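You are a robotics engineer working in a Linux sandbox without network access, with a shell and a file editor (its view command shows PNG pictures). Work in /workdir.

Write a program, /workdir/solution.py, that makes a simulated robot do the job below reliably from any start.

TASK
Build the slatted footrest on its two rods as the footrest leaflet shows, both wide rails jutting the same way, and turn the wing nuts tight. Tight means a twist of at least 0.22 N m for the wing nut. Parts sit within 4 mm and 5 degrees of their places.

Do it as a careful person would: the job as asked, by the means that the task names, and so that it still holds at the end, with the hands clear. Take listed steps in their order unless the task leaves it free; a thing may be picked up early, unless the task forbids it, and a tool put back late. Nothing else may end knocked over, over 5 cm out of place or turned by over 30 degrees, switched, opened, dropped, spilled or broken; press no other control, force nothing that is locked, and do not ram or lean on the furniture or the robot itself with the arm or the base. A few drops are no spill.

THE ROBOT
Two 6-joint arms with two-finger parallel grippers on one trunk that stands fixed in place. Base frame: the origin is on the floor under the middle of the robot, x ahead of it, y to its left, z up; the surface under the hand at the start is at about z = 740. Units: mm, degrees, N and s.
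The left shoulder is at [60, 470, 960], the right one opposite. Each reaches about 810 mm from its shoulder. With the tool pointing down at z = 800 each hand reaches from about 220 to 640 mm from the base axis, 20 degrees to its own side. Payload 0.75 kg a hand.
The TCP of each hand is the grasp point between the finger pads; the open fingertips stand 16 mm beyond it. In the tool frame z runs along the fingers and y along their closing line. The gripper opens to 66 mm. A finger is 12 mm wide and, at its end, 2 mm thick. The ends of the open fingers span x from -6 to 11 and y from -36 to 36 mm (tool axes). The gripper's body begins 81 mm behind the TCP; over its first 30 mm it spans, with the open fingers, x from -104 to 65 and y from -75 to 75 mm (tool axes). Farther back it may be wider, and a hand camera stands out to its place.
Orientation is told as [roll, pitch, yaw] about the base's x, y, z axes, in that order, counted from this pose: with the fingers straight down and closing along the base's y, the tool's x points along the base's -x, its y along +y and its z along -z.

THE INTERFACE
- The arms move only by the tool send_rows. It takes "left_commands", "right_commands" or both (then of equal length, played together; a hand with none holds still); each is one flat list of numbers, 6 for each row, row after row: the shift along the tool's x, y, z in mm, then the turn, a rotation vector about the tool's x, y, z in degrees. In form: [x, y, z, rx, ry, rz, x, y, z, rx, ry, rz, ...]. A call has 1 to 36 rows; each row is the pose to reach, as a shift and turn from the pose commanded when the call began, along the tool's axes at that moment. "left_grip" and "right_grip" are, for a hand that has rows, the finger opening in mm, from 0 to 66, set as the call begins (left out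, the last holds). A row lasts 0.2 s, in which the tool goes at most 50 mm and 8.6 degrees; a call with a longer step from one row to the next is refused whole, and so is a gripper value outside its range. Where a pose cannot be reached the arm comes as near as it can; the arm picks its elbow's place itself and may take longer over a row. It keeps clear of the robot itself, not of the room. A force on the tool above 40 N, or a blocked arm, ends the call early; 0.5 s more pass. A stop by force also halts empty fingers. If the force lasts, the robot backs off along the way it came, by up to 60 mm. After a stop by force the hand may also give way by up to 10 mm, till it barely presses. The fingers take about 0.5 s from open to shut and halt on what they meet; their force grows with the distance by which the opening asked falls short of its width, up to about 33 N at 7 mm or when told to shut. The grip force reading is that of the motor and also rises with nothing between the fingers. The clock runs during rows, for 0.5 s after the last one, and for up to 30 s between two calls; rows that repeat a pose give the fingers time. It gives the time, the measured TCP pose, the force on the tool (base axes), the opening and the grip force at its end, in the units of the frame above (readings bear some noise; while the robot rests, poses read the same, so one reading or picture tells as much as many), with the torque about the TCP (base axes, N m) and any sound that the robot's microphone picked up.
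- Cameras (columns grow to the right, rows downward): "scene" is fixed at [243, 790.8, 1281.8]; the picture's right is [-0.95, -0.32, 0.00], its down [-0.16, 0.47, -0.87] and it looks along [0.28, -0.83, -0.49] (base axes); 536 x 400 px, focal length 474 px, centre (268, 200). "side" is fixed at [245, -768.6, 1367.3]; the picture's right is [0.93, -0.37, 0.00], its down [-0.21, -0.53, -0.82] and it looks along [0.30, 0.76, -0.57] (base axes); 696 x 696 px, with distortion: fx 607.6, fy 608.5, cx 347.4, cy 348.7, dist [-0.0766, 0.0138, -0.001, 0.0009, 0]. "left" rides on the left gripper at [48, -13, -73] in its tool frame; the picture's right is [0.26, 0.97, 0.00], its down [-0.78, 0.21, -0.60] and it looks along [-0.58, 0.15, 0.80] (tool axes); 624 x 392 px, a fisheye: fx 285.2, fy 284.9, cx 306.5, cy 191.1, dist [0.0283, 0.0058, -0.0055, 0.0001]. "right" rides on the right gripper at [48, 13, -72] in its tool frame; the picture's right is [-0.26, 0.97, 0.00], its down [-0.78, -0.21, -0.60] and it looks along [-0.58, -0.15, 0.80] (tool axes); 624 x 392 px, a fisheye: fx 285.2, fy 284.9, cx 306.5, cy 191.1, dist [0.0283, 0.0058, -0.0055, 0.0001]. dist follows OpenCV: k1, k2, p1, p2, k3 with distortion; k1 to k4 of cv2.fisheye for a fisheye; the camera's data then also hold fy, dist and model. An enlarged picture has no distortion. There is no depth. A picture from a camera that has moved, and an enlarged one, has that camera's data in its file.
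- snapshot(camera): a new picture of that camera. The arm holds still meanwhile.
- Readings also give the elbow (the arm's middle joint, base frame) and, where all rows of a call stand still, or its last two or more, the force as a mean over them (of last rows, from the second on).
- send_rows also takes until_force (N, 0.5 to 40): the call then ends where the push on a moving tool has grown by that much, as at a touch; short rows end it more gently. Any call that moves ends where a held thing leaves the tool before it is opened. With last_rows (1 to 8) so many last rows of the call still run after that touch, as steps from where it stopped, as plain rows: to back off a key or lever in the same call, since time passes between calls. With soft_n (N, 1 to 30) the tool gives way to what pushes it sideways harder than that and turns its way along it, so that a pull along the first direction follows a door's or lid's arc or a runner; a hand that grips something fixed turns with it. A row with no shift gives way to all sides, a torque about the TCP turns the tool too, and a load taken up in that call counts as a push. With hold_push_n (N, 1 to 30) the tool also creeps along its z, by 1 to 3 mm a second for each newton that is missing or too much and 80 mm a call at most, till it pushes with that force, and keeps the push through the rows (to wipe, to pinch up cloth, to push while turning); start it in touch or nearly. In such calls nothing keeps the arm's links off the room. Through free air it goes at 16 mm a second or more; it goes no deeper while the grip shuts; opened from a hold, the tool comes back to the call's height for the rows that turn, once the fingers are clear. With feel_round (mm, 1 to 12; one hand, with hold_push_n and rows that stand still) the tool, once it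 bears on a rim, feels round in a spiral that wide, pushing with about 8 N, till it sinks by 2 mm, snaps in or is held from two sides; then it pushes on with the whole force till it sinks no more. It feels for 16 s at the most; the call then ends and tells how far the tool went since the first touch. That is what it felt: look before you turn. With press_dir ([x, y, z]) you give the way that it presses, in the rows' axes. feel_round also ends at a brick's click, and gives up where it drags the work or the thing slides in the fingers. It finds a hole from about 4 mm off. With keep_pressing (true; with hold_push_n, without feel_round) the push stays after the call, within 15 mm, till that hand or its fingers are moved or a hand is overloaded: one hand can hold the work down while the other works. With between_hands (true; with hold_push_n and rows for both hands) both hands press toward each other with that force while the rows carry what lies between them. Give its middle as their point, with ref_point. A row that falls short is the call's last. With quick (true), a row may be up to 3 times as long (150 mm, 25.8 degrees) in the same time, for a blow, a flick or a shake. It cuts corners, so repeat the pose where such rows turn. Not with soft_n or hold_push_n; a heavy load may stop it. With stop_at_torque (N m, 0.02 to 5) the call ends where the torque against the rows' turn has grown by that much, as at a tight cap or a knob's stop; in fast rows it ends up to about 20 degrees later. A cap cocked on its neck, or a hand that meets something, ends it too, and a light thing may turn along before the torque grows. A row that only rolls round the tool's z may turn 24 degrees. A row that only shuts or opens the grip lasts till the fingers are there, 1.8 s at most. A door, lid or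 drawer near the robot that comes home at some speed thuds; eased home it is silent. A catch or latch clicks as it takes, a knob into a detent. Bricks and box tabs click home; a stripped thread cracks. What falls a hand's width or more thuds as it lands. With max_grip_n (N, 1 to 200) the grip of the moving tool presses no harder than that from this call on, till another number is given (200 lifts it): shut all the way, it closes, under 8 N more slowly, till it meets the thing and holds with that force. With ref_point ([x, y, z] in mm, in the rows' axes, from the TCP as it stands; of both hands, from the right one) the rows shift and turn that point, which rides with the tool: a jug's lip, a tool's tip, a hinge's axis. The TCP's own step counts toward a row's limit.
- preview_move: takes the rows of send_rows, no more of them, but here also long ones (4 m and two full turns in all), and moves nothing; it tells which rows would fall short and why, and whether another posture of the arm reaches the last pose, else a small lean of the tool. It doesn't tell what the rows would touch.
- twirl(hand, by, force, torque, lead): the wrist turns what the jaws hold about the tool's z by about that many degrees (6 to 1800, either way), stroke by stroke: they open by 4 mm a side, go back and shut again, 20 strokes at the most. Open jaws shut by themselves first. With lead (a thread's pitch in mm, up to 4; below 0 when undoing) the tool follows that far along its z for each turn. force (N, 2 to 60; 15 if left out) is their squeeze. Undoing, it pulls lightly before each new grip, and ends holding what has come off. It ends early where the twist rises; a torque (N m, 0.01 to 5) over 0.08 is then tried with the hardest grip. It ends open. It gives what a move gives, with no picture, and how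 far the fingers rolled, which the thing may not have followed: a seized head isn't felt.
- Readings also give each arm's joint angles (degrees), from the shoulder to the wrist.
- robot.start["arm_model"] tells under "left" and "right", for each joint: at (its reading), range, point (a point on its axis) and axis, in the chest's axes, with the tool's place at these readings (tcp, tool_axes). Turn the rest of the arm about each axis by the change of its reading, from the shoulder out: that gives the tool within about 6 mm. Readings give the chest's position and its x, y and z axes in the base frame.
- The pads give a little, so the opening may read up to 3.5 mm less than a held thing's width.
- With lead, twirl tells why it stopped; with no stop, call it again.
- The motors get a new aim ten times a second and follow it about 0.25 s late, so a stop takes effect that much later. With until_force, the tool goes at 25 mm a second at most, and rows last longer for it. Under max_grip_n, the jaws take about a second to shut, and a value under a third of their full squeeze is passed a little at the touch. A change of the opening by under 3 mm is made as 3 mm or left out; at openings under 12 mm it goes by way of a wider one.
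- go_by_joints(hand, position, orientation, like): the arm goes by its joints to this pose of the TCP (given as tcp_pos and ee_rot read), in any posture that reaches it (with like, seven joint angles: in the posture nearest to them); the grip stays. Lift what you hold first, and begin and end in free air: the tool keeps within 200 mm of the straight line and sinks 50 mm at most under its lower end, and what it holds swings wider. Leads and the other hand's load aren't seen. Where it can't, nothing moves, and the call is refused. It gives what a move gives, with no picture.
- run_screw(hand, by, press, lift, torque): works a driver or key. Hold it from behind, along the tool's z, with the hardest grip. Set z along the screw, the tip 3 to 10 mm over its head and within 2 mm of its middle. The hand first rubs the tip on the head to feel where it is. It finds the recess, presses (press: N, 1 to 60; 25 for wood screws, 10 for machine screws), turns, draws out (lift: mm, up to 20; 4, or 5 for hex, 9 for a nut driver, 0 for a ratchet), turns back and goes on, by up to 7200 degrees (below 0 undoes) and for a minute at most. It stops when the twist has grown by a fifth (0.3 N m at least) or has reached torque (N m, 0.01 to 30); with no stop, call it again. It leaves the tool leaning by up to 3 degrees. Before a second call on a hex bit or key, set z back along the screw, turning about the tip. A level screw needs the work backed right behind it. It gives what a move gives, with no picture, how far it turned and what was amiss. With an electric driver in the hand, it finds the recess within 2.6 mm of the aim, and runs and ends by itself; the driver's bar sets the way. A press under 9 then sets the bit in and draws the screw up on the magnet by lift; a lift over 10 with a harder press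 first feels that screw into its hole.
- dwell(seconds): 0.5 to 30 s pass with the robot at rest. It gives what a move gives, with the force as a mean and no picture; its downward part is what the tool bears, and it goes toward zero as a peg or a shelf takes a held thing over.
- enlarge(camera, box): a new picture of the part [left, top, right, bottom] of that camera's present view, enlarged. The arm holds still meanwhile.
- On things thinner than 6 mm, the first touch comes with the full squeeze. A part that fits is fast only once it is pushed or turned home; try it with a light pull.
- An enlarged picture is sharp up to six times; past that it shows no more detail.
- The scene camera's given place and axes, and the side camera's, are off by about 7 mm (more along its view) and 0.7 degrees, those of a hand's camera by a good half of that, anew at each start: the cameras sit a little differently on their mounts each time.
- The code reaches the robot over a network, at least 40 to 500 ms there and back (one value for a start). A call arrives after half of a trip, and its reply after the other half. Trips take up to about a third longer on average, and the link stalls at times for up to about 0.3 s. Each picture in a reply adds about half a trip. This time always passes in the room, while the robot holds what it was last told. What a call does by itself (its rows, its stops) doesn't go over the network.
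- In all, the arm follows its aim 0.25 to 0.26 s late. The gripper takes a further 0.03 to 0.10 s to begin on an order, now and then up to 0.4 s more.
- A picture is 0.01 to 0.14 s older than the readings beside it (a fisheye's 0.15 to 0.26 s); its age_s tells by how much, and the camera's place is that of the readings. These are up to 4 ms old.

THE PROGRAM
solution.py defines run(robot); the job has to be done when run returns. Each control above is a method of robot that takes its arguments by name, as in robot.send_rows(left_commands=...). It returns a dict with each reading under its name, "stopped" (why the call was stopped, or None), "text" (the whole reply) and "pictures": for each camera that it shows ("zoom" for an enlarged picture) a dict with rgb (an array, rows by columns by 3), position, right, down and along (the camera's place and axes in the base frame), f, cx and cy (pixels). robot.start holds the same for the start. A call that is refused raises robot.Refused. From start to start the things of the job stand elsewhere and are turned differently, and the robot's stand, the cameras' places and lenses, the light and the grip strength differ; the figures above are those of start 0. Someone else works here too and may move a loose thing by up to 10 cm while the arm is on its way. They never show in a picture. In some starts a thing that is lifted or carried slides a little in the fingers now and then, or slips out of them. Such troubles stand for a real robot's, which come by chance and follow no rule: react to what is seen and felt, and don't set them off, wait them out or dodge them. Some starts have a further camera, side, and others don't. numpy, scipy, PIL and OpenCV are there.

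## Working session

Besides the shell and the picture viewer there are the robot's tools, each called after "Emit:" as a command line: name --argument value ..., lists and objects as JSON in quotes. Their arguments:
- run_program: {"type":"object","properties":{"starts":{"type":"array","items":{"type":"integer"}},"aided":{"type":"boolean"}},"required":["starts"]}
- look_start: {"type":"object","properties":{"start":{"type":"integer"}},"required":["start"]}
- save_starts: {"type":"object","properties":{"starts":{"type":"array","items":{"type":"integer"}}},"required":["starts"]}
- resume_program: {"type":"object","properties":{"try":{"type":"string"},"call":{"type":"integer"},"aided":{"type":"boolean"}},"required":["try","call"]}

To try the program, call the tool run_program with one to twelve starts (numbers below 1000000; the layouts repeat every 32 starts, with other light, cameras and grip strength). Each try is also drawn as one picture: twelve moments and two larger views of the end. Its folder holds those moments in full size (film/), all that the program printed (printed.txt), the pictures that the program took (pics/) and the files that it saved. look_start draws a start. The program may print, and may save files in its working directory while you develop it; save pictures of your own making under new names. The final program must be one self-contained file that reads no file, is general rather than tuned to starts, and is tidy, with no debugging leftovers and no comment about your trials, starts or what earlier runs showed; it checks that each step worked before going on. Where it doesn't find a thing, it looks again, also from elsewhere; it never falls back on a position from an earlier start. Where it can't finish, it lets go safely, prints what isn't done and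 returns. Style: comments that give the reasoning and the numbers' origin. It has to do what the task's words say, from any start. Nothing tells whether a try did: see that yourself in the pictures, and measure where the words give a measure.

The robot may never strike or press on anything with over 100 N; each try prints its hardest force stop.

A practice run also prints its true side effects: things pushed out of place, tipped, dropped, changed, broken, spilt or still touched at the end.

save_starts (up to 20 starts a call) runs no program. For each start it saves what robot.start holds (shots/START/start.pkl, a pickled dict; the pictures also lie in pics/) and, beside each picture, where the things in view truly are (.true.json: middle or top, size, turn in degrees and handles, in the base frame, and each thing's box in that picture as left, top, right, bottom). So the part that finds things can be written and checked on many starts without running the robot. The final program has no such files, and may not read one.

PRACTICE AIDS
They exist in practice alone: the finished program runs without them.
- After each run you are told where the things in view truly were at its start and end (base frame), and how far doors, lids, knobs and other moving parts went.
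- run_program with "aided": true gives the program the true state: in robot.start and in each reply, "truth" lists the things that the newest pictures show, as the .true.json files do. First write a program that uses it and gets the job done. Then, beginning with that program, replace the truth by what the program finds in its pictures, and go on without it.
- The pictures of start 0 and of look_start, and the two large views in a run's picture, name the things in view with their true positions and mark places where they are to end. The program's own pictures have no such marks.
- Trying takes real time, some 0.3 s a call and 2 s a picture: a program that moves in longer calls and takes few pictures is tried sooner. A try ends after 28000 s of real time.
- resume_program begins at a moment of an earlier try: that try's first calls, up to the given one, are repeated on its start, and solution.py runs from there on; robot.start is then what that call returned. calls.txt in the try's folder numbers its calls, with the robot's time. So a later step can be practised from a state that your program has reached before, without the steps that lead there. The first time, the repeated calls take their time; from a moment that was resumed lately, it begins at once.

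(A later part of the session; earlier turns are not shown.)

```bash
cd /workdir; cat src/a_base.py src/b_arm.py src/c_view.py src/d_parts.py
```

```text
import copy
import functools
import itertools

import cv2
import numpy as np
from scipy import ndimage, sparse
from scipy.optimize import least_squares
from scipy.spatial.transform import Rotation

UP = np.array([0.0, 0.0, 1.0])
TOOL_DOWN = np.diag([-1.0, 1.0, -1.0])   # the tool's axes at orientation [0, 0, 0]
TABLE = 740.0                            # the surface's height, as the task gives it
WORK_AREA = np.array([[230, -470], [880, 470]])   # the part of the table between the shoulders that is searched


class Trouble(Exception):
    """A step did not work; the text says what was seen."""


def turn(rotvec):
    """Rotation matrices from rotation vectors in degrees."""
    return Rotation.from_rotvec(rotvec, degrees=True).as_matrix()


def turn_of(matrix):
    """Rotation vectors in degrees from rotation matrices."""
    return Rotation.from_matrix(matrix).as_rotvec(degrees=True)


def heading(azimuth):
    return np.array([np.cos(np.radians(azimuth)), np.sin(np.radians(azimuth)), 0.0])


def azimuth_of(v):
    return np.degrees(np.arctan2(v[1], v[0]))


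def wrap(angle, period=360.0):
    return (angle + period / 2) % period - period / 2


def unit(v):
    return v / np.linalg.norm(v, axis=-1, keepdims=True)


def stance(azimuth, lean, roll=0.0):
    """Tool axes with the fingers leaning from straight down toward the azimuth, then rolled about themselves.

    Without roll the jaws close level, across the azimuth, and the hand's camera is on the lower side."""
    return turn([0, 0, azimuth]) @ turn([0, -lean, 0]) @ TOOL_DOWN @ turn([0, 0, roll])


def skew(v):
    out = np.zeros(v.shape + (3,))
    out[..., 2, 1], out[..., 0, 2], out[..., 1, 0] = v[..., 0], v[..., 1], v[..., 2]
    return out - np.swapaxes(out, -1, -2)


def within(points, area):
    return ((points[..., :2] > area[0]) & (points[..., :2] < area[1])).all(-1)


# ---------------------------------------------------------------------------------------------------------------
# The arms
# ---------------------------------------------------------------------------------------------------------------
JOINTS = [0, 1, 3, 4, 5, 6]   # the third of the seven listed joints is a dummy with no range
DRAG = np.array([0.15, 0.8, 0.4, 0.15, 0.2, 0.3])
BREAKAWAY = np.array([0.33, 1.5, 0.55, 0.33, 0.35, 0.6])
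SAG = np.array([0.0, 0.165, 0.17, 0.0, 0.0, 0.0])


class Arm:
    def __init__(self, start, side):
        model = start["arm_model"][side]
        chest, axes = np.array(start["chest position"]), np.array(start["chest axes"])
        self.side = side
        self.at = np.array(model["at"])[JOINTS]
        self.limits = np.array(model["range"])[JOINTS]
        self.points = np.array(model["point"])[JOINTS] @ axes + chest
        self.axes = unit(np.array(model["axis"])[JOINTS] @ axes)
        self.tcp0 = np.array(model["tcp"]) @ axes + chest
        self.tool0 = Rotation.from_matrix((np.array(model["tool_axes"]) @ axes).T).as_matrix()
        self.shoulder = self.points[1]
        self.hand_length = np.linalg.norm(self.tcp0 - self.points[4])
        picture = start["pictures"][side]
        self.eye = self.tool0.T @ (picture["position"] - self.tcp0)
        self.eye_axes = self.tool0.T @ camera_axes(picture)
        self.errors = np.zeros(15)
        self.read(start)
        self.aim = self.q.copy()
        self.goal = self.q.copy()

    def chain(self, q):
        q = np.atleast_2d(q)
        R, t = np.tile(np.eye(3), (len(q), 1, 1)), np.zeros((len(q), 3))
        axes, points = [], []
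        for axis, point, angle in zip(self.axes, self.points, np.radians(q - self.at).T):
            axes.append(R @ axis)
            points.append(R @ point + t)
            K = skew(axis)
            R = R @ (np.eye(3) + np.sin(angle)[:, None, None] * K + (1 - np.cos(angle))[:, None, None] * (K @ K))
            t = points[-1] - R @ point
        return R @ self.tcp0 + t, R @ self.tool0, np.stack(axes, 1), np.stack(points, 1)

    def jacobian(self, q):
        p, R, axes, points = (a[0] for a in self.chain(q))
        return p, R, np.r_[np.radians(np.cross(axes, p - points).T), axes.T]

    def fit_joints(self, p, R, seed):
        q = np.array(seed, float)
        for _ in range(40):
            p_now, R_now, J = self.jacobian(q)
            step = np.linalg.solve(J.T @ J + 1e-4 * np.eye(6), J.T @ np.r_[p - p_now, turn_of(R @ R_now.T)])
            q += step * min(1.0, 10 / (np.abs(step).max() + 1e-9))
            if np.abs(step).max() < 1e-3:
                break
        return q

    def true_poses(self, q, errors):
        p, R = self.chain(q + errors[:6])[:2]
        tilt = turn([*errors[13:], 0])
        return p @ tilt.T + errors[12] * UP, tilt @ R

    def pose(self, q=None):
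        return tuple(a[0] for a in self.true_poses(self.q if q is None else q, self.errors))

    def solve(self, p, R, seed):
        """Joint angles for a pose, or for the nearest one that doesn't stretch the arm straight."""
        back = turn([*self.errors[13:], 0]).T
        p, R = back @ (p - self.errors[12] * UP), back @ R
        wrist = p - self.hand_length * R[:, 2] - self.shoulder
        p = p - unit(wrist) * max(0.0, np.linalg.norm(wrist) - 602)
        return self.fit_joints(p, R, seed + self.errors[:6]) - self.errors[:6]

    def allows(self, q):
        return ((q > self.limits[:, 0]) & (q < self.limits[:, 1])).all()

    def cameras(self, q, errors=None):
        errors = self.errors if errors is None else errors
        p, R = self.true_poses(q, errors)
        return p + R @ (self.eye + errors[6:9]), R @ turn(errors[9:12]) @ self.eye_axes

    def joints_of(self, picture):
        R = camera_axes(picture) @ self.eye_axes.T
        return self.fit_joints(picture["position"] - R @ self.eye, R, self.q)

    def read(self, reply):
        q = np.array(reply[self.side + "_joint angles"])[JOINTS]
        p, R, J = self.jacobian(q)
        told = Rotation.from_euler("xyz", reply[self.side + "_ee_rot"], degrees=True).as_matrix() @ TOOL_DOWN
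        miss = np.r_[reply[self.side + "_tcp_pos"] - p, turn_of(told @ R.T)]
        self.q = q + np.linalg.solve(J.T @ J + np.eye(6), J.T @ miss)
        self.gap = reply[self.side + "_finger_gap"]
        self.squeeze = reply[self.side + "_grip_force"]
        self.force = np.array(reply.get(self.side + "_mean force", reply[self.side + "_wrist_force"]))
        self.torque = np.array(reply[self.side + "_torque"])

    def weight(self, q):
        p, R, axes, points = self.chain(q)
        middles = [0.3 * points[:, 1] + 0.7 * points[:, 2], (points[:, 2] + points[:, 3]) / 2,
                   (points[:, 3] + points[:, 4]) / 2, (points[:, 4] + points[:, 5]) / 2, p - 100 * R[:, :, 2]]
        torques = np.zeros((len(p), 6))
        for link, (mass, middle) in enumerate(zip((0.8, 0.32, 0.41, 0.12, 0.6), middles), 2):
            lever = (middle[:, None] - points[:, :link]) / 1000
            torques[:, :link] += (np.cross(lever, -9.81 * mass * UP) * axes[:, :link]).sum(2)
        return torques

    def bias(self, q):
        return -SAG * self.weight(q)


def camera_axes(picture):
    return Rotation.from_matrix(np.c_[picture["right"], picture["down"], picture["along"]]).as_matrix()


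# ---------------------------------------------------------------------------------------------------------------
# Convex solids, as rows [normal, offset] of the planes that bound them. They tell what hides what in a picture,
# and how near a hand comes to the things around it.
# ---------------------------------------------------------------------------------------------------------------
def solid(*planes):
    planes = np.array(planes, float)
    return planes / np.linalg.norm(planes[:, :3], axis=1, keepdims=True)


def block(low, high):
    return np.c_[np.r_[np.eye(3), -np.eye(3)], np.r_[high, np.negative(low)]]


def drum(radius, bottom, top):
    sides = [[*heading(a), radius * np.cos(np.pi / 16)] for a in np.arange(16) * 22.5]
    return solid([0, 0, 1, top], [0, 0, -1, -bottom], *sides)


def moved(planes, p, R, swell=0.0):
    normals = planes[:, :3] @ R.T
    return np.c_[normals, planes[:, 3] + normals @ p + swell]


def distance(solids, points):
    """How far each point lies outside the nearest solid; a little too short near edges."""
    return np.min([(points @ s[:, :3].T - s[:, 3]).max(-1) for s in solids], 0)


def hidden(solids, eye, points):
    out = np.zeros(points.shape[:-1], bool)
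    for s in solids:
        rate = (points - eye) @ s[:, :3].T
        crossing = (s[:, 3] - s[:, :3] @ eye) / np.where(rate == 0, 1e-9, rate)
        out |= np.where(rate < 0, crossing, 0).max(-1) < np.where(rate >= 0, crossing, 1).min(-1).clip(None, 1)
    return out


def finger_solids(gap):
    """In the tool's frame. A finger is a wedge: 10 by 2 mm at its tip, 58 by 27 mm at 50 mm behind the TCP."""
    return [solid([0, -side, -0.08, -gap / 2 - 1.4], [0, side, 0.39, gap / 2 + 9], [1, 0, 0.3, 13], [-1, 0, 0.42, 9],
                  [0, 0, 1, 17], [0, 0, -1, 76], [1, 0, 0, 30], [-1, 0, 0, 35]) for side in (1, -1)]


# Behind the fingers: their slide, the camera, the motor, the wrist, and the housing opposite the camera.
HAND_SOLIDS = [block([-35, -75, -102], [30, 75, -76]), block([30, -27, -100], [66, 27, -70]),
               block([-38, -20, -135], [22, 20, -102]), block([-26, -26, -215], [24, 26, -135]),
               block([-115, -21, -142], [-60, 21, -93])]


# ---------------------------------------------------------------------------------------------------------------
# Pictures
# ---------------------------------------------------------------------------------------------------------------
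class Lens:
    """The fisheye of a hand's camera, or the plain pinhole of an enlarged picture."""

    def __init__(self, picture):
        self.f = np.array([picture["f"], picture.get("fy", picture["f"])])
        self.centre = np.array([picture["cx"], picture["cy"]])
        self.size = np.array(picture["rgb"].shape[1::-1])
        self.bend = [*picture["dist"][::-1], 1] if picture.get("model") == "fisheye" else None

    def pixels(self, rays):
        if self.bend is None:
            return self.centre + self.f * rays[..., :2] / np.maximum(rays[..., 2:], 1e-6)
        off = np.linalg.norm(rays[..., :2], axis=-1, keepdims=True) + 1e-9
        angle = np.arctan2(off, rays[..., 2:])
        return self.centre + self.f * rays[..., :2] * angle * np.polyval(self.bend, angle ** 2) / off

    def rays(self, pixels):
        """Only for the fisheye."""
        flat = (pixels - self.centre) / self.f
        angle = off = np.linalg.norm(flat, axis=-1, keepdims=True) + 1e-9
        for _ in range(8):
            angle = off / np.polyval(self.bend, angle ** 2)
        return np.c_[flat / off * np.sin(angle), np.cos(angle)]


class View:
    """A picture of a hand's camera, placed by the arm's joints and its calibration."""

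    def __init__(self, arm, picture, other):
        self.arm, self.rgb, self.lens = arm, picture["rgb"], Lens(picture)
        self.q = arm.joints_of(picture)
        self.hands = [(arm, self.q, arm.gap), (other, other.q, other.gap)]
        self.locate()

    def locate(self):
        self.eye, self.axes = (a[0] for a in self.arm.cameras(self.q))
        self.tools = {arm: arm.pose(q) for arm, q, _ in self.hands}
        self.fingers = [moved(s, *self.tools[arm], 1.0) for arm, _, gap in self.hands for s in finger_solids(gap)]
        self.fingers += [moved(s, *self.tools[self.hands[1][0]], 3.0) for s in HAND_SOLIDS]

    def pixels(self, points):
        return self.lens.pixels((points - self.eye) @ self.axes)

    def sees(self, points):
        uv = self.pixels(points)
        lit = unit(points - self.eye) @ self.axes[:, 2] > 0.5   # the fisheye is black beyond 60 degrees
        return lit & ((uv > 2) & (uv < self.lens.size - 3)).all(-1) & ~hidden(self.fingers, self.eye, points)

    def colours(self, points, blur=0.0):
        """The picture's colours at a two-dimensional array of points; blur is in pixels."""
        image = self.rgb.astype(np.float32)
        if blur > 0.3:
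            image = cv2.GaussianBlur(image, (0, 0), blur)
        uv = self.pixels(points).clip(-1e4, 1e4).astype(np.float32)
        return cv2.remap(image, uv, None, cv2.INTER_LINEAR, borderMode=cv2.BORDER_REPLICATE)


# ---------------------------------------------------------------------------------------------------------------
# Calibration. The read joint angles are off by constant amounts and each camera sits askew on its mount. Both show
# when the same specks of the table are seen from many postures: only with the right corrections do the rays meet.
# ---------------------------------------------------------------------------------------------------------------
# Expected sizes: six joint offsets (degrees), the camera's shift (mm) and its turn (degrees) for each arm, and for
# both arms together the stand's height (mm) and tilt (degrees).
ARM_ERRORS, STAND_ERRORS = [1.5, 0.7, 0.7, 3, 3, 3, 4, 4, 4, 0.5, 0.5, 0.5], [5, 0.4, 0.4]


def matched_features(views):
    """The sightings of all specks and printed marks that show in at least three pictures."""
    sift = cv2.SIFT_create(1500, contrastThreshold=0.006, enable_precise_upscale=True)
    rays, marks = [], []
    for view in views:
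        keys, words = sift.detectAndCompute(cv2.cvtColor(view.rgb, cv2.COLOR_RGB2GRAY), None)
        ray = view.lens.rays(np.array([k.pt for k in keys]))
        keep = (np.array([k.size for k in keys]) < 10) & view.sees(view.eye + 200 * ray @ view.axes.T)
        rays.append(ray[keep])
        marks.append(np.sqrt(words[keep] / words[keep].sum(1, keepdims=True)))
    first = np.cumsum([0] + [len(r) for r in rays])
    links = []
    for i, j in itertools.combinations(range(len(views)), 2):
        unlike = 1 - marks[i] @ marks[j].T
        a, b = np.arange(len(unlike)), unlike.argmin(1)
        best, mutual = unlike[a, b], unlike.argmin(0)[b] == a
        unlike[a, b] = 1
        a = a[mutual & (best < 0.75 ** 2 * unlike.min(1))]
        if len(a) >= 12:
            flat = [r[:, :2] / r[:, 2:] for r in (rays[i][a], rays[j][b[a]])]
            fitting = cv2.findEssentialMat(*flat, np.eye(3), cv2.RANSAC, 0.999, 0.004)[1]
            if fitting is not None and fitting.sum() >= 12:
                links.append(np.c_[first[i] + a, first[j] + b[a]][fitting.ravel() > 0])
    links = np.concatenate(links)
    graph = sparse.coo_matrix((np.ones(len(links)), links.T), (first[-1], first[-1]))
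    feature = sparse.csgraph.connected_components(graph, directed=False)[1]
    view_of = np.repeat(np.arange(len(views)), np.diff(first))
    sightings = np.bincount(feature)
    in_views = np.bincount(np.unique(np.c_[feature, view_of], axis=0)[:, 0])
    keep = ((sightings >= 3) & (sightings == in_views))[feature]
    return (view_of[keep], np.unique(feature[keep], return_inverse=True)[1], np.concatenate(rays)[keep],
            np.full(keep.sum(), np.nan))


def calibrate(views, arms, sightings, tolerances):
    """Sets the arms' errors so that the rays meet. Returns the features' places and the rays' median miss in degrees.

    sightings: for each ray its view, its feature, its direction, and the feature's height (NaN where unknown).
    Rays that miss by more than the tolerance (mrad) are weighed down, more strictly at each step."""
    view_of, feature, rays, heights = sightings
    per_feature = sparse.csr_matrix((np.ones(len(rays)), (feature, np.arange(len(rays)))))
    level = per_feature @ np.nan_to_num(heights) / np.bincount(feature)
    on_level = (level > 0) / 0.3   # known heights hold to about 0.3 mm
    mine = [np.array([view.arm is arm for view in views]) for arm in arms]
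    joints = np.array([view.q for view in views])
    trust, reach = np.ones(len(rays)), np.full(len(rays), 400.0)
    sizes = np.array([*ARM_ERRORS, *ARM_ERRORS, *STAND_ERRORS])
    noise = 0.001   # radians: a quarter of a pixel

    def errors_of(x):
        return np.r_[(x * sizes)[:12], (x * sizes)[24:]], (x * sizes)[12:]

    def meet(x):
        eyes, axes = np.zeros((len(views), 3)), np.zeros((len(views), 3, 3))
        for arm, own, errors in zip(arms, mine, errors_of(x)):
            eyes[own], axes[own] = arm.cameras(joints[own], errors)
        eyes, ways = eyes[view_of], np.einsum("nij,nj->ni", axes[view_of], rays)
        A = (np.eye(3) - ways[:, :, None] * ways[:, None]) * (trust / reach / noise)[:, None, None] ** 2
        N = (per_feature @ A.reshape(-1, 9)).reshape(-1, 3, 3) + 1e-9 * np.eye(3)
        b = per_feature @ np.einsum("nij,nj->ni", A, eyes)
        sharpness = np.linalg.det(N)
        N[:, 2, 2] += on_level ** 2
        b[:, 2] += on_level ** 2 * level
        points = np.linalg.solve(N, b[..., None])[..., 0]
        return points, points[feature] - eyes, ways, sharpness

    def misses(x):
        points, sight, ways, _ = meet(x)
        return np.r_[((unit(sight) - ways) * trust[:, None] / noise).ravel(), on_level * (points[:, 2] - level), x]

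    x = np.r_[arms[0].errors[:12], arms[1].errors] / sizes
    for tolerance in tolerances:
        for _ in range(3):
            points, sight, ways, sharpness = meet(x)
            miss = np.linalg.norm(unit(sight) - ways, axis=1)
            reach[:] = np.linalg.norm(sight, axis=1).clip(100, None)
            trust[:] = 1 / np.hypot(1, miss / noise / tolerance)
        x = least_squares(misses, x, max_nfev=3).x
    for arm, errors in zip(arms, errors_of(x)):
        arm.errors = errors
    for view in views:
        view.locate()
    sure = (per_feature @ (miss < 3 * noise) >= 4) & (sharpness > 1)
    return points[sure], np.degrees(np.median(miss))


# ---------------------------------------------------------------------------------------------------------------
# The parts, measured in pictures (mm). Each has its origin in the middle of its underside, a rod in its tip.
# ---------------------------------------------------------------------------------------------------------------
LAYER = 20.0         # thickness of rails, slats and spacers
ROD_PITCH = 220.0    # between the rods, and between a bar's holes
ROD_LENGTH = 135.0   # above the base rail


class Shape:
    """The edges that a part shows and the solids that it fills."""

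    def __init__(self, name, width, solids, rings=(), flanks=(), lines=(), holes=((0, 0, 0),), least_support=0.6):
        """rings: (x, y, z, radius); flanks: upright cylinders (radius, bottom, top); lines: (from, to).

        width is taken where the jaws hold the part. least_support is the share of its edges that must show in a
        picture for the part to count as seen."""
        self.name, self.width, self.solids, self.flanks = name, width, solids, flanks
        self.holes, self.least_support = np.array(holes, float), least_support
        self.is_bar = len(holes) == 2
        points, ways = [], []
        for *middle, radius in rings:
            for angle in np.linspace(0, 360, int(16 + 2.5 * radius), endpoint=False):
                points.append(middle + radius * heading(angle))
                ways.append(heading(angle + 90))
        for a, b in np.array(lines, float):
            length = np.linalg.norm(b - a)
            count = int(np.sqrt(5 * length))
            points += list(a + (b - a) * (np.arange(count)[:, None] + 0.5) / count)
            ways += [(b - a) / length] * count
        self.points, self.ways = np.array(points), np.array(ways)

    def edges(self, eye):
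        """Points on the edges and the edges' directions there, as seen from an eye in the part's frame."""
        points, ways = [self.points], [self.ways]
        for radius, bottom, top in self.flanks:
            spread = np.degrees(np.arccos(min(1.0, radius / np.hypot(*eye[:2]))))
            heights = np.linspace(bottom + 1, top - 1, int(np.sqrt(8 * (top - bottom))))[:, None] * UP
            for side in (1, -1):
                points.append(radius * heading(azimuth_of(eye) + side * spread) + heights)
                ways.append(np.tile(UP, (len(heights), 1)))
        return np.concatenate(points), np.concatenate(ways)


def loop(corners):
    return list(zip(corners, corners[1:] + corners[:1]))


def bar_shape(name, width):
    """A bar 300 mm long along x, with its holes 19 mm from its +y side."""
    corners = [(150, width / 2), (-150, width / 2), (-150, -width / 2), (150, -width / 2)]
    lines = [edge for z in (0, LAYER) for edge in loop([(*c, z) for c in corners])]
    lines += [((*c, 0), (*c, LAYER)) for c in corners]
    holes = [(x, width / 2 - 19, 0) for x in (-ROD_PITCH / 2, ROD_PITCH / 2)]
    return Shape(name, width, [block([-150, -width / 2, 0], [150, width / 2, LAYER])],
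                 rings=[(x, y, LAYER, 5) for x, y, _ in holes], lines=lines, holes=holes, least_support=0.65)


def nut_shape():
    """A flange, a hub and two flat wings along x."""
    wing = [(7.5, 3), (13, 5), (19.7, 13.8), (19.7, 20.7), (16.7, 23.7), (12, 22.8), (7, 13.5)]
    lines = [edge for side in (1, -1) for y in (1.9, -1.9) for edge in loop([(side * x, y, z) for x, z in wing])[:-1]]
    wings = [solid([0, 1, 0, 1.9], [0, -1, 0, 1.9], *[[side * (z1 - z0), 0, x0 - x1, x0 * z1 - x1 * z0]
                                                      for (x0, z0), (x1, z1) in loop(wing)]) for side in (1, -1)]
    return Shape("wing nut", 16, [drum(12, 0, 2), drum(8, 2, 13), *wings], flanks=[(8, 2, 13)], lines=lines,
                 rings=[(0, 0, 0, 12), (0, 0, 2, 12), (0, 0, 13, 8), (0, 0, 13, 4.25)], least_support=0.5)


SPACER = Shape("spacer", 36, [drum(18, 0, LAYER)], flanks=[(18, 0, LAYER)],
               rings=[(0, 0, 0, 18), (0, 0, LAYER, 18), (0, 0, LAYER, 5)])
SLAT, RAIL, NUT = bar_shape("slat", 38), bar_shape("wide rail", 58), nut_shape()
ROD = Shape("rod", 8, [drum(3.5, -ROD_LENGTH, 0)], rings=[(0, 0, 0, 3)], flanks=[(3.7, -22, -1), (4, -60, -22)])


class Part:
    def __init__(self, shape, p, yaw=0.0):
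        self.shape, self.p, self.R = shape, np.array(p, float), turn([0, 0, yaw])

    @property
    def yaw(self):
        return azimuth_of(self.R[:, 0])

    def at(self, points):
        return self.p + np.asarray(points) @ self.R.T

    def hole_near(self, point):
        """The lower end of the hole that is nearest to the point, in the part's frame."""
        return self.shape.holes[np.linalg.norm(self.at(self.shape.holes) - point, axis=1).argmin()]

    def carried(self, p, R):
        """The part, known in a hand's frame, where it is when that hand has this pose."""
        part = copy.copy(self)
        part.p, part.R = p + R @ self.p, R @ self.R
        return part

    def seen_from(self, p, R):
        """The part in the frame of a hand that has this pose."""
        return self.carried(-R.T @ p, R.T)

    def solids(self, swell=0.0):
        return [moved(s, self.p, self.R, swell) for s in self.shape.solids]

    def outline(self):
        """Points that stand for the part as an obstacle."""
        if self.shape is ROD:
            return self.at([4 * heading(a) - z * UP for a in (0, 90, 180, 270) for z in np.linspace(0, ROD_LENGTH, 14)])
        return self.at(self.shape.points)
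```

```bash
cd /workdir; cat src/e_fit.py src/e_fit2.py src/f_plan.py
```

```text
# ---------------------------------------------------------------------------------------------------------------
# Fitting a part's edges to a picture
# ---------------------------------------------------------------------------------------------------------------
def edge_marks(view, part, reach, covers, near):
    """Looks across each visible edge of the part for changes of colour within reach (mm).

    Gives the edge points, the directions looked along, the changes' offsets and weights, and the step in mm."""
    points, ways = part.shape.edges((view.eye - part.p) @ part.R)
    points, ways = part.at(points), ways @ part.R.T
    across = np.cross(unit(points - view.eye), ways)
    keep = (np.linalg.norm(across, axis=1) > 0.3) & view.sees(points) & near(points)
    keep[keep] = ~hidden(part.solids(-0.3) + covers, view.eye, points[keep])
    if keep.sum() < 12:
        return None
    points, ways, across = points[keep], ways[keep], unit(across[keep])
    pixel = np.median(np.linalg.norm(points - view.eye, axis=1)) / view.lens.f[0]
    step = max(0.8 * pixel, reach / 16)
    offsets = np.arange(-int(reach / step) - 3, int(reach / step) + 4) * step
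    line = points[:, None] + offsets[:, None] * across[:, None]
    # Averaging along the edge evens out grain, specks and the teeth of a thread.
    strip = np.concatenate([line + shift * ways[:, None] for shift in (-0.45, 0, 0.45)])
    shades = np.log(view.colours(strip, 0.8 * step / pixel).reshape(3, *line.shape).mean(0) + 15)
    change = np.linalg.norm(shades[:, 2:] - shades[:, :-2], axis=2)
    before, here, after = change[:, :-2], change[:, 1:-1], change[:, 2:]
    peak = (here > before) & (here >= after)
    places = offsets[2:-2] + step * peak * (after - before) / (2 * np.maximum(2 * here - before - after, 1e-9))
    return points, across, places, peak * here ** 2 / (here ** 2 + 0.06 ** 2), step


def backing(places, weights, offsets, width):
    """For each edge point, how well a change of colour bears out an edge at the given offset (0 to 1)."""
    return (weights * np.exp(-0.5 * ((places - offsets[..., None]) / width) ** 2)).max(-1)


class Fit:
    """A part as it best fits one picture, starting from a guess.

    slack is how far off the guess may be: three shifts (mm) and three turns (degrees) about the pivot, a point
    in the part's frame. Only edges within the radius of the pivot are used; covers are solids that may hide them."""

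    def __init__(self, view, guess, slack, pivot=(0, 0, 0), radius=200.0, covers=()):
        self.part, self.pivot, self.support = copy.copy(guess), np.array(pivot, float), 0.0
        self.view, slack = view, np.maximum(slack, 1e-3)
        self.spread, moved_by, widest = np.diag(slack ** 2), np.zeros(6), slack[:3].max()
        for stage, reach in enumerate((1.5 * widest + 2, 2.5, 1.2)):
            centre = self.point
            marks = edge_marks(view, self.part, reach, list(covers),
                               lambda points: np.linalg.norm(points - centre, axis=1) < radius)
            if marks is None:
                self.support = 0.0
                return
            points, across, places, weights, step = marks
            J = np.c_[across, np.radians(np.cross(points - centre, across))]
            x = np.r_[self.best_shift(marks, slack[:3]), 0, 0, 0] if stage == 0 else np.zeros(6)
            for width in step * np.array([2.5, 2, 1.5, 1.5, 1.2, 1.2]) + 0.08:
                pull = weights * np.exp(-0.5 * ((places - (J @ x)[:, None]) / width) ** 2)
                pull /= pull.sum(1, keepdims=True) + 0.3   # the 0.3 stands for: no edge shows here
                # Neighbouring edge points err alike, so about five of them count as one measurement.
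                H = J.T @ (J * pull.sum(1, keepdims=True)) / (5 * width ** 2) + np.diag(slack ** -2)
                x = np.linalg.solve(H, J.T @ (pull * places).sum(1) / (5 * width ** 2) - moved_by / slack ** 2)
            moved_by += x
            self.part.R = turn(x[3:]) @ self.part.R
            self.part.p = centre + x[:3] - self.part.R @ self.pivot
            self.spread, self.support = np.linalg.inv(H), backing(places, weights, J @ x, width + 0.1).mean()

    @property
    def point(self):
        return self.part.at(self.pivot)

    def best_shift(self, marks, slack):
        """Tries a grid of shifts across the line of sight, each made the cheapest way that the slack allows."""
        _, across, places, weights, step = marks
        sight = unit(self.point - self.view.eye)
        plane = np.linalg.svd(sight[None])[2][1:]
        cheapest = (plane * slack ** 2).T @ np.linalg.inv((plane * slack ** 2) @ plane.T)
        count = places.shape[1] // 2
        offsets = np.arange(-count, count + 1) * step
        shifts = np.array(list(itertools.product(offsets, offsets))) @ cheapest.T
        stretch = np.linalg.norm(shifts / slack, axis=1)
        shifts, stretch = shifts[stretch < 1.5], stretch[stretch < 1.5]
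        table = backing(places, weights, offsets[:, None], 1.2 * step)
        index = (np.rint(shifts @ across.T / step).astype(int) + count).clip(0, 2 * count)
        return shifts[(table[index, np.arange(len(across))].mean(1) - 0.03 * stretch ** 2).argmax()]


# ---------------------------------------------------------------------------------------------------------------
# Finding the parts on the table
# ---------------------------------------------------------------------------------------------------------------
class TopView:
    """The pictures merged into one of a level plane, from above. Colours are relative to the table's."""
    CELL = 1.5   # mm

    def __init__(self, views, height, area):
        xs, ys = (np.arange(low, high, self.CELL) for low, high in area.T)
        self.grid = np.dstack([*np.meshgrid(xs, ys, indexing="ij"), np.full((len(xs), len(ys)), height)])
        total, weights = np.zeros(self.grid.shape), np.zeros(self.grid.shape[:2])
        for view in views:
            seen = view.sees(self.grid[::3, ::3]).repeat(3, 0).repeat(3, 1)[:len(xs), :len(ys)]
            far = np.linalg.norm(self.grid - view.eye, axis=2)
            weight = ndimage.minimum_filter(seen, 7) * (view.eye[2] - height) ** 2 / (far / 17) ** 8
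            if weight.any():
                shades = np.log(view.colours(self.grid) + 8)
                table = np.median(shades[weight > 0.02 * weight.max()], 0)
                total += (shades - table) * weight[..., None]
                weights += weight
        self.seen = weights > 0
        shades = total / np.where(self.seen, weights, 1)[..., None]
        self.light, self.red, self.blue = shades.mean(2), shades[..., 0] - shades[..., 1], shades[..., 2] - shades[..., 0]

    def mean(self, image, outer, inner=0.0):
        """The image's mean over a ring round each cell."""
        steps = np.arange(-int(outer / self.CELL), int(outer / self.CELL) + 1) * self.CELL
        radius = np.hypot(*np.meshgrid(steps, steps))
        ring = (radius >= inner) & (radius <= outer)
        return cv2.filter2D(image.astype(float), -1, ring / ring.sum(), borderType=cv2.BORDER_REPLICATE)

    def at(self, image, points):
        return ndimage.map_coordinates(image, ((points - self.grid[0, 0])[:, :2] / self.CELL).T, order=1)

    def peaks(self, image, least, apart):
        """The image's peaks as points on the table, the highest first."""
        top = (image == ndimage.maximum_filter(image, int(2 * apart / self.CELL))) & (image > least)
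        top &= self.mean(self.seen, 12) > 0.99
        points = self.grid[top][np.argsort(-image[top])] * (1, 1, 0) + TABLE * UP
        return [p for i, p in enumerate(points) if (np.linalg.norm(points[:i] - p, axis=1) > apart).all()]


def hole_contrast(top):
    return top.mean(top.light, 10, 6.5) - top.mean(top.light, 3)


def spacer_guesses(top):
    """Dark brown discs, best centred on a darker hole."""
    brown = (top.red > 0.12) & (top.light < -0.1)
    score = top.mean(brown, 15, 7) + hole_contrast(top).clip(0, 0.8) - top.mean(top.red > 0.17, 36, 28)
    return [Part(SPACER, p) for p in top.peaks(score, 0.5, 16)[:14]]


def nut_guesses(top):
    """Bright metal mirrors the table, so a nut shows as a small patch of fine contrast among the table's colours."""
    fine = np.sqrt(top.mean((top.light - top.mean(top.light, 4)) ** 2, 12).clip(0, None))
    plain = (abs(top.red) < 0.07) & (abs(top.blue) < 0.12)
    lone = (top.mean(plain, 36, 24) > 0.6) & (abs(top.mean(top.red, 12)) < 0.13) & (abs(top.mean(top.blue, 12)) < 0.2)
    return [Part(NUT, p) for p in top.peaks((fine - top.mean(fine, 36, 28)) * lone, 0.02, 16)[:6]]


def bar_guesses(top):
    """Pairs of dark holes a rod pitch apart. Pale wood can wash out to the table's colour, so colour isn't asked."""
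    guesses = []
    for a, b in itertools.combinations(top.peaks(hole_contrast(top) * (top.mean(top.light, 14, 8) > -0.4), 0.35, 12)[:16], 2):
        if abs(np.linalg.norm(b - a) - ROD_PITCH) < 6:
            yaw = azimuth_of(b - a)
            guesses.append(Part(SLAT, (a + b) / 2, yaw))
            guesses += [Part(RAIL, (a + b) / 2 + 10 * heading(yaw + flip - 90), yaw + flip) for flip in (0, 180)]
    return guesses


def base_guesses(top):
    """Beech-coloured oblongs of the wide rail's size, each way round."""
    beech = top.mean((top.red > 0.15) & (top.light > -0.4), 4) > 0.5
    labels, count = ndimage.label(beech)
    guesses = []
    for label in range(1, count + 1):
        middle, sides, angle = cv2.minAreaRect(top.grid[labels == label][:, :2].astype(np.float32))
        if abs(max(sides) - 300) < 25 and abs(min(sides) - RAIL.width) < 20:
            guesses += [Part(RAIL, [*middle, TABLE], angle + 90 * (sides[0] < sides[1]) + flip) for flip in (0, 180)]
    return guesses


def rods_on(base):
    return [Part(ROD, base.at(hole + (LAYER + ROD_LENGTH) * UP)) for hole in RAIL.holes]


def weighted_mean(values, spreads):
    weights = np.linalg.inv(spreads)
    return np.linalg.solve(weights.sum(0), np.einsum("nij,nj->i", weights, values))


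def locate(guess, views, slack, covers=()):
    """Fits an upright part in the nearest pictures that show it. Returns the part and its edges' support (0 to 1)."""
    outline = guess.outline()
    views = [view for view in views if (view.sees(outline) & ~hidden(covers, view.eye, outline)).mean() > 0.3]
    views.sort(key=lambda view: np.linalg.norm(view.eye - guess.p))
    slack = np.array([slack, slack, 2.5, 0, 0, {NUT: 8.0, SLAT: 1.0, RAIL: 1.0}.get(guess.shape, 0)])
    if guess.shape is NUT and views:   # its wings may point anywhere
        turned = [Part(NUT, guess.p, yaw) for yaw in range(0, 180, 12)]
        scores = [sum(Fit(view, part, slack, covers=covers).support for view in views[:3]) for part in turned]
        guess = turned[np.argmax(scores)]
    fits = sorted((Fit(view, guess, slack, covers=covers) for view in views[:10]), key=lambda fit: -fit.support)
    if not fits or fits[0].support == 0:
        return guess, 0.0
    fits = [fit for fit in fits if fit.support > 0.8 * fits[0].support]
    *shift, yaw = weighted_mean([[*fit.part.p - guess.p, wrap(fit.part.yaw - guess.yaw)] for fit in fits],
                                [fit.spread[np.ix_([0, 1, 2, 5], [0, 1, 2, 5])] + 0.1 * np.eye(4) for fit in fits])
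    part = Part(guess.shape, guess.p + shift, guess.yaw + yaw)
    # Chance edges lie elsewhere in each picture, so the support counts at the one agreed place.
    supports = sorted(Fit(view, part, [0.4, 0.4, 0.4, 0, 0, 0.2], covers=covers).support for view in views[:6])
    return part, np.mean(supports[len(supports) // 2:])


def find_base(views):
    """The base rail and its rods, the left one first."""
    best, best_support = None, 0.55   # true rods score over 0.75, chance edges under 0.4
    for guess in base_guesses(TopView(views, TABLE + LAYER, WORK_AREA)):
        base = locate(guess, views, 5)[0]
        rods, supports = zip(*(locate(rod, views, 4) for rod in rods_on(base)))
        if min(supports) > best_support:
            best, best_support = (base, sorted(rods, key=lambda rod: -rod.p[1])), min(supports)
    return best


def find_loose(views, stack):
    """The parts that lie on the table beside those of the stack. Where two fits overlap, the better one counts."""
    top = TopView(views, TABLE + LAYER, WORK_AREA)
    guesses = spacer_guesses(top) + bar_guesses(top) + nut_guesses(TopView(views, TABLE + 12, WORK_AREA))
    fits = [locate(guess, views, 5, [s for part in stack for s in part.solids()]) for guess in guesses]
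    parts = []
    for part, support in sorted(fits, key=lambda fit: -fit[1]):
        taken = [s for other in stack + parts for s in other.solids()]
        if support > part.shape.least_support and distance(taken, part.at(5 * UP)) > 5:
            parts.append(part)
    return parts


def with_landmarks(sightings, views, parts):
    """Adds the parts' holes and the rods' tips. They cover the work area, and their heights are known."""
    rows = list(zip(*sightings))
    feature = sightings[1].max() + 1
    for part in parts:
        covers = [s for other in parts if other is not part for s in other.solids()]
        height = TABLE + (LAYER + ROD_LENGTH if part.shape is ROD else LAYER if part.shape is not NUT else 12)
        for hole in part.shape.holes:
            pivot = hole + (height - TABLE) * UP * (part.shape is not ROD)
            fits = [(number, Fit(view, part, [3, 3, 2, 0, 0, 0.5], pivot, 50, covers))
                    for number, view in enumerate(views) if view.sees(part.at([pivot]))[0]]
            seen = [(number, feature, unit(fit.point - fit.view.eye) @ fit.view.axes, height)
                    for number, fit in fits if fit.support > part.shape.least_support]
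            if len(seen) >= 3:
                rows, feature = rows + seen, feature + 1
    return [np.array(column) for column in zip(*rows)]


# ---------------------------------------------------------------------------------------------------------------
# Finding room for the hand
# ---------------------------------------------------------------------------------------------------------------
WRIST_REACH = 596.0   # shoulder to wrist; the arm is straight at 606, and hard to steer close to that
PAD = np.array([0.0, 0.0, 9.0])   # where the pads take hold, in the tool's frame; the roll axis runs through it
NUT_GRIP_HEIGHT = 5.0             # of the fingertips above a nut's underside: clear of its flange
STAND = np.array([[170, y, z] for y in range(-600, 601, 20) for z in (750, 780, 810, 840)])   # the robot's own front


def raised(pose, height):
    return pose[0] + height * UP, pose[1]


def facing(R):
    """The azimuth toward which a hand leans: the one that stance() was given."""
    return azimuth_of(-R[:, 0])


def lean_of(R):
    return np.degrees(np.arccos(-R[2, 2]))


def overreach(arm, p, R):
    return np.linalg.norm(p - arm.hand_length * R[:, 2] - arm.shoulder) - WRIST_REACH


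def clearance(arm, poses, gap, obstacles, load=()):
    """The least distance from the hand, its load (solids in the tool's frame) and its forearm to the points."""
    solids, least = [*finger_solids(gap), *HAND_SOLIDS, *load], 100.0
    for p, R in poses:
        near = obstacles[np.linalg.norm(obstacles - p, axis=1) < 380]
        if len(near):
            wrist = p - arm.hand_length * R[:, 2]
            back = unit(arm.shoulder + 80 * UP - wrist)
            beside = near - wrist - ((near - wrist) @ back).clip(0, 250)[:, None] * back
            least = min(least, distance(solids, (near - p) @ R).min(), np.linalg.norm(beside, axis=1).min() - 30)
    return least


def between(poses, step):
    """Poses along the straight lines through the given ones, at most step mm and step / 3 degrees apart."""
    out = []
    for (p0, R0), (p1, R1) in zip(poses, poses[1:]):
        w = turn_of(R1 @ R0.T)
        count = int(max(np.linalg.norm(p1 - p0), 3 * np.linalg.norm(w)) / step) + 1
        out += [(p0 + s * (p1 - p0), turn(s * w) @ R0) for s in np.arange(1, count + 1) / count]
    return out


def grip_pose(point, R, depth=2.5):
    """The tool's pose with the pads beside an upright line through the point and the tips depth mm above it."""
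    lowest_tip = min((R @ (np.array([x, y, 17.0]) - PAD))[2] for x in (-2, 8) for y in (-18, 18))
    return point + (depth - lowest_tip) * UP - R @ PAD, R


def best_grip(arm, choices, gap, obstacles, rise=50.0):
    """Of (cost, pose) choices, the cheapest within reach that leaves room on the way down; tight room costs too."""
    best, best_cost = None, np.inf
    for cost, (p, R) in sorted(choices, key=lambda choice: choice[0]):
        if cost >= best_cost:
            break
        if max(overreach(arm, p + z * UP, R) for z in (0, rise)) < 0:
            room = clearance(arm, [(p + z * UP, R) for z in (0, rise / 2, rise)], gap, obstacles)
            cost += 5 * max(0.0, 12 - room)
            if room > 0 and cost < best_cost:
                q = arm.solve(p, R, arm.at)
                cost += max(0.0, 20 - q[4])   # a straight wrist loses a degree of freedom
                if arm.allows(q) and cost < best_cost:
                    best, best_cost = (p, R), cost
    return best, best_cost


def grip_choices(arm, part, lean):
    """Ways to take a part that lies on the table, the nearer to the wanted lean the cheaper."""
    outward = azimuth_of(part.p - arm.shoulder)
    if part.shape is SPACER:
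        return [(abs(swing) / 4 + abs(slope - lean) / 2 + 2 * abs(tilt),
                 grip_pose(part.p, stance(outward + swing, slope) @ turn([tilt, 0, 0]), 2.5 - abs(tilt) / 6))
                for swing in range(-90, 91, 4) for slope in range(9, 43, 3) for tilt in (0, 6, -6, 12, -12)]
    along = outward + wrap(part.yaw - outward, 180)
    if part.shape is NUT:   # by the hub, the wings between the fingers, the tips just above the flange
        return [(abs(swing) / 2 + abs(slope - lean) + abs(along + flip - outward) / 10,
                 grip_pose(part.p, stance(along + flip + swing, slope), NUT_GRIP_HEIGHT))
                for flip in (0, 180, -180) for swing in range(-20, 21, 5) for slope in range(lean, 31, 4)
                if abs(along + flip + swing - outward) < 150]
    return [(back + abs(slope - lean), grip_pose(part.p - back * heading(along), stance(along, slope)))
            for back in range(0, 61, 5) for slope in range(10, 39, 4)]


def end_grip_choices(bar, hole):
    """For two hands: each holds the bar 22 mm outside its hole and leans inward, so its camera sees hole and rod."""
    inward = -np.sign(hole[0]) * bar.R[:, 0]
    return [(30 - slope, grip_pose(bar.at([hole[0], 0, 0]) - 22 * inward, stance(azimuth_of(inward), slope)))
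            for slope in (26, 30)]
```

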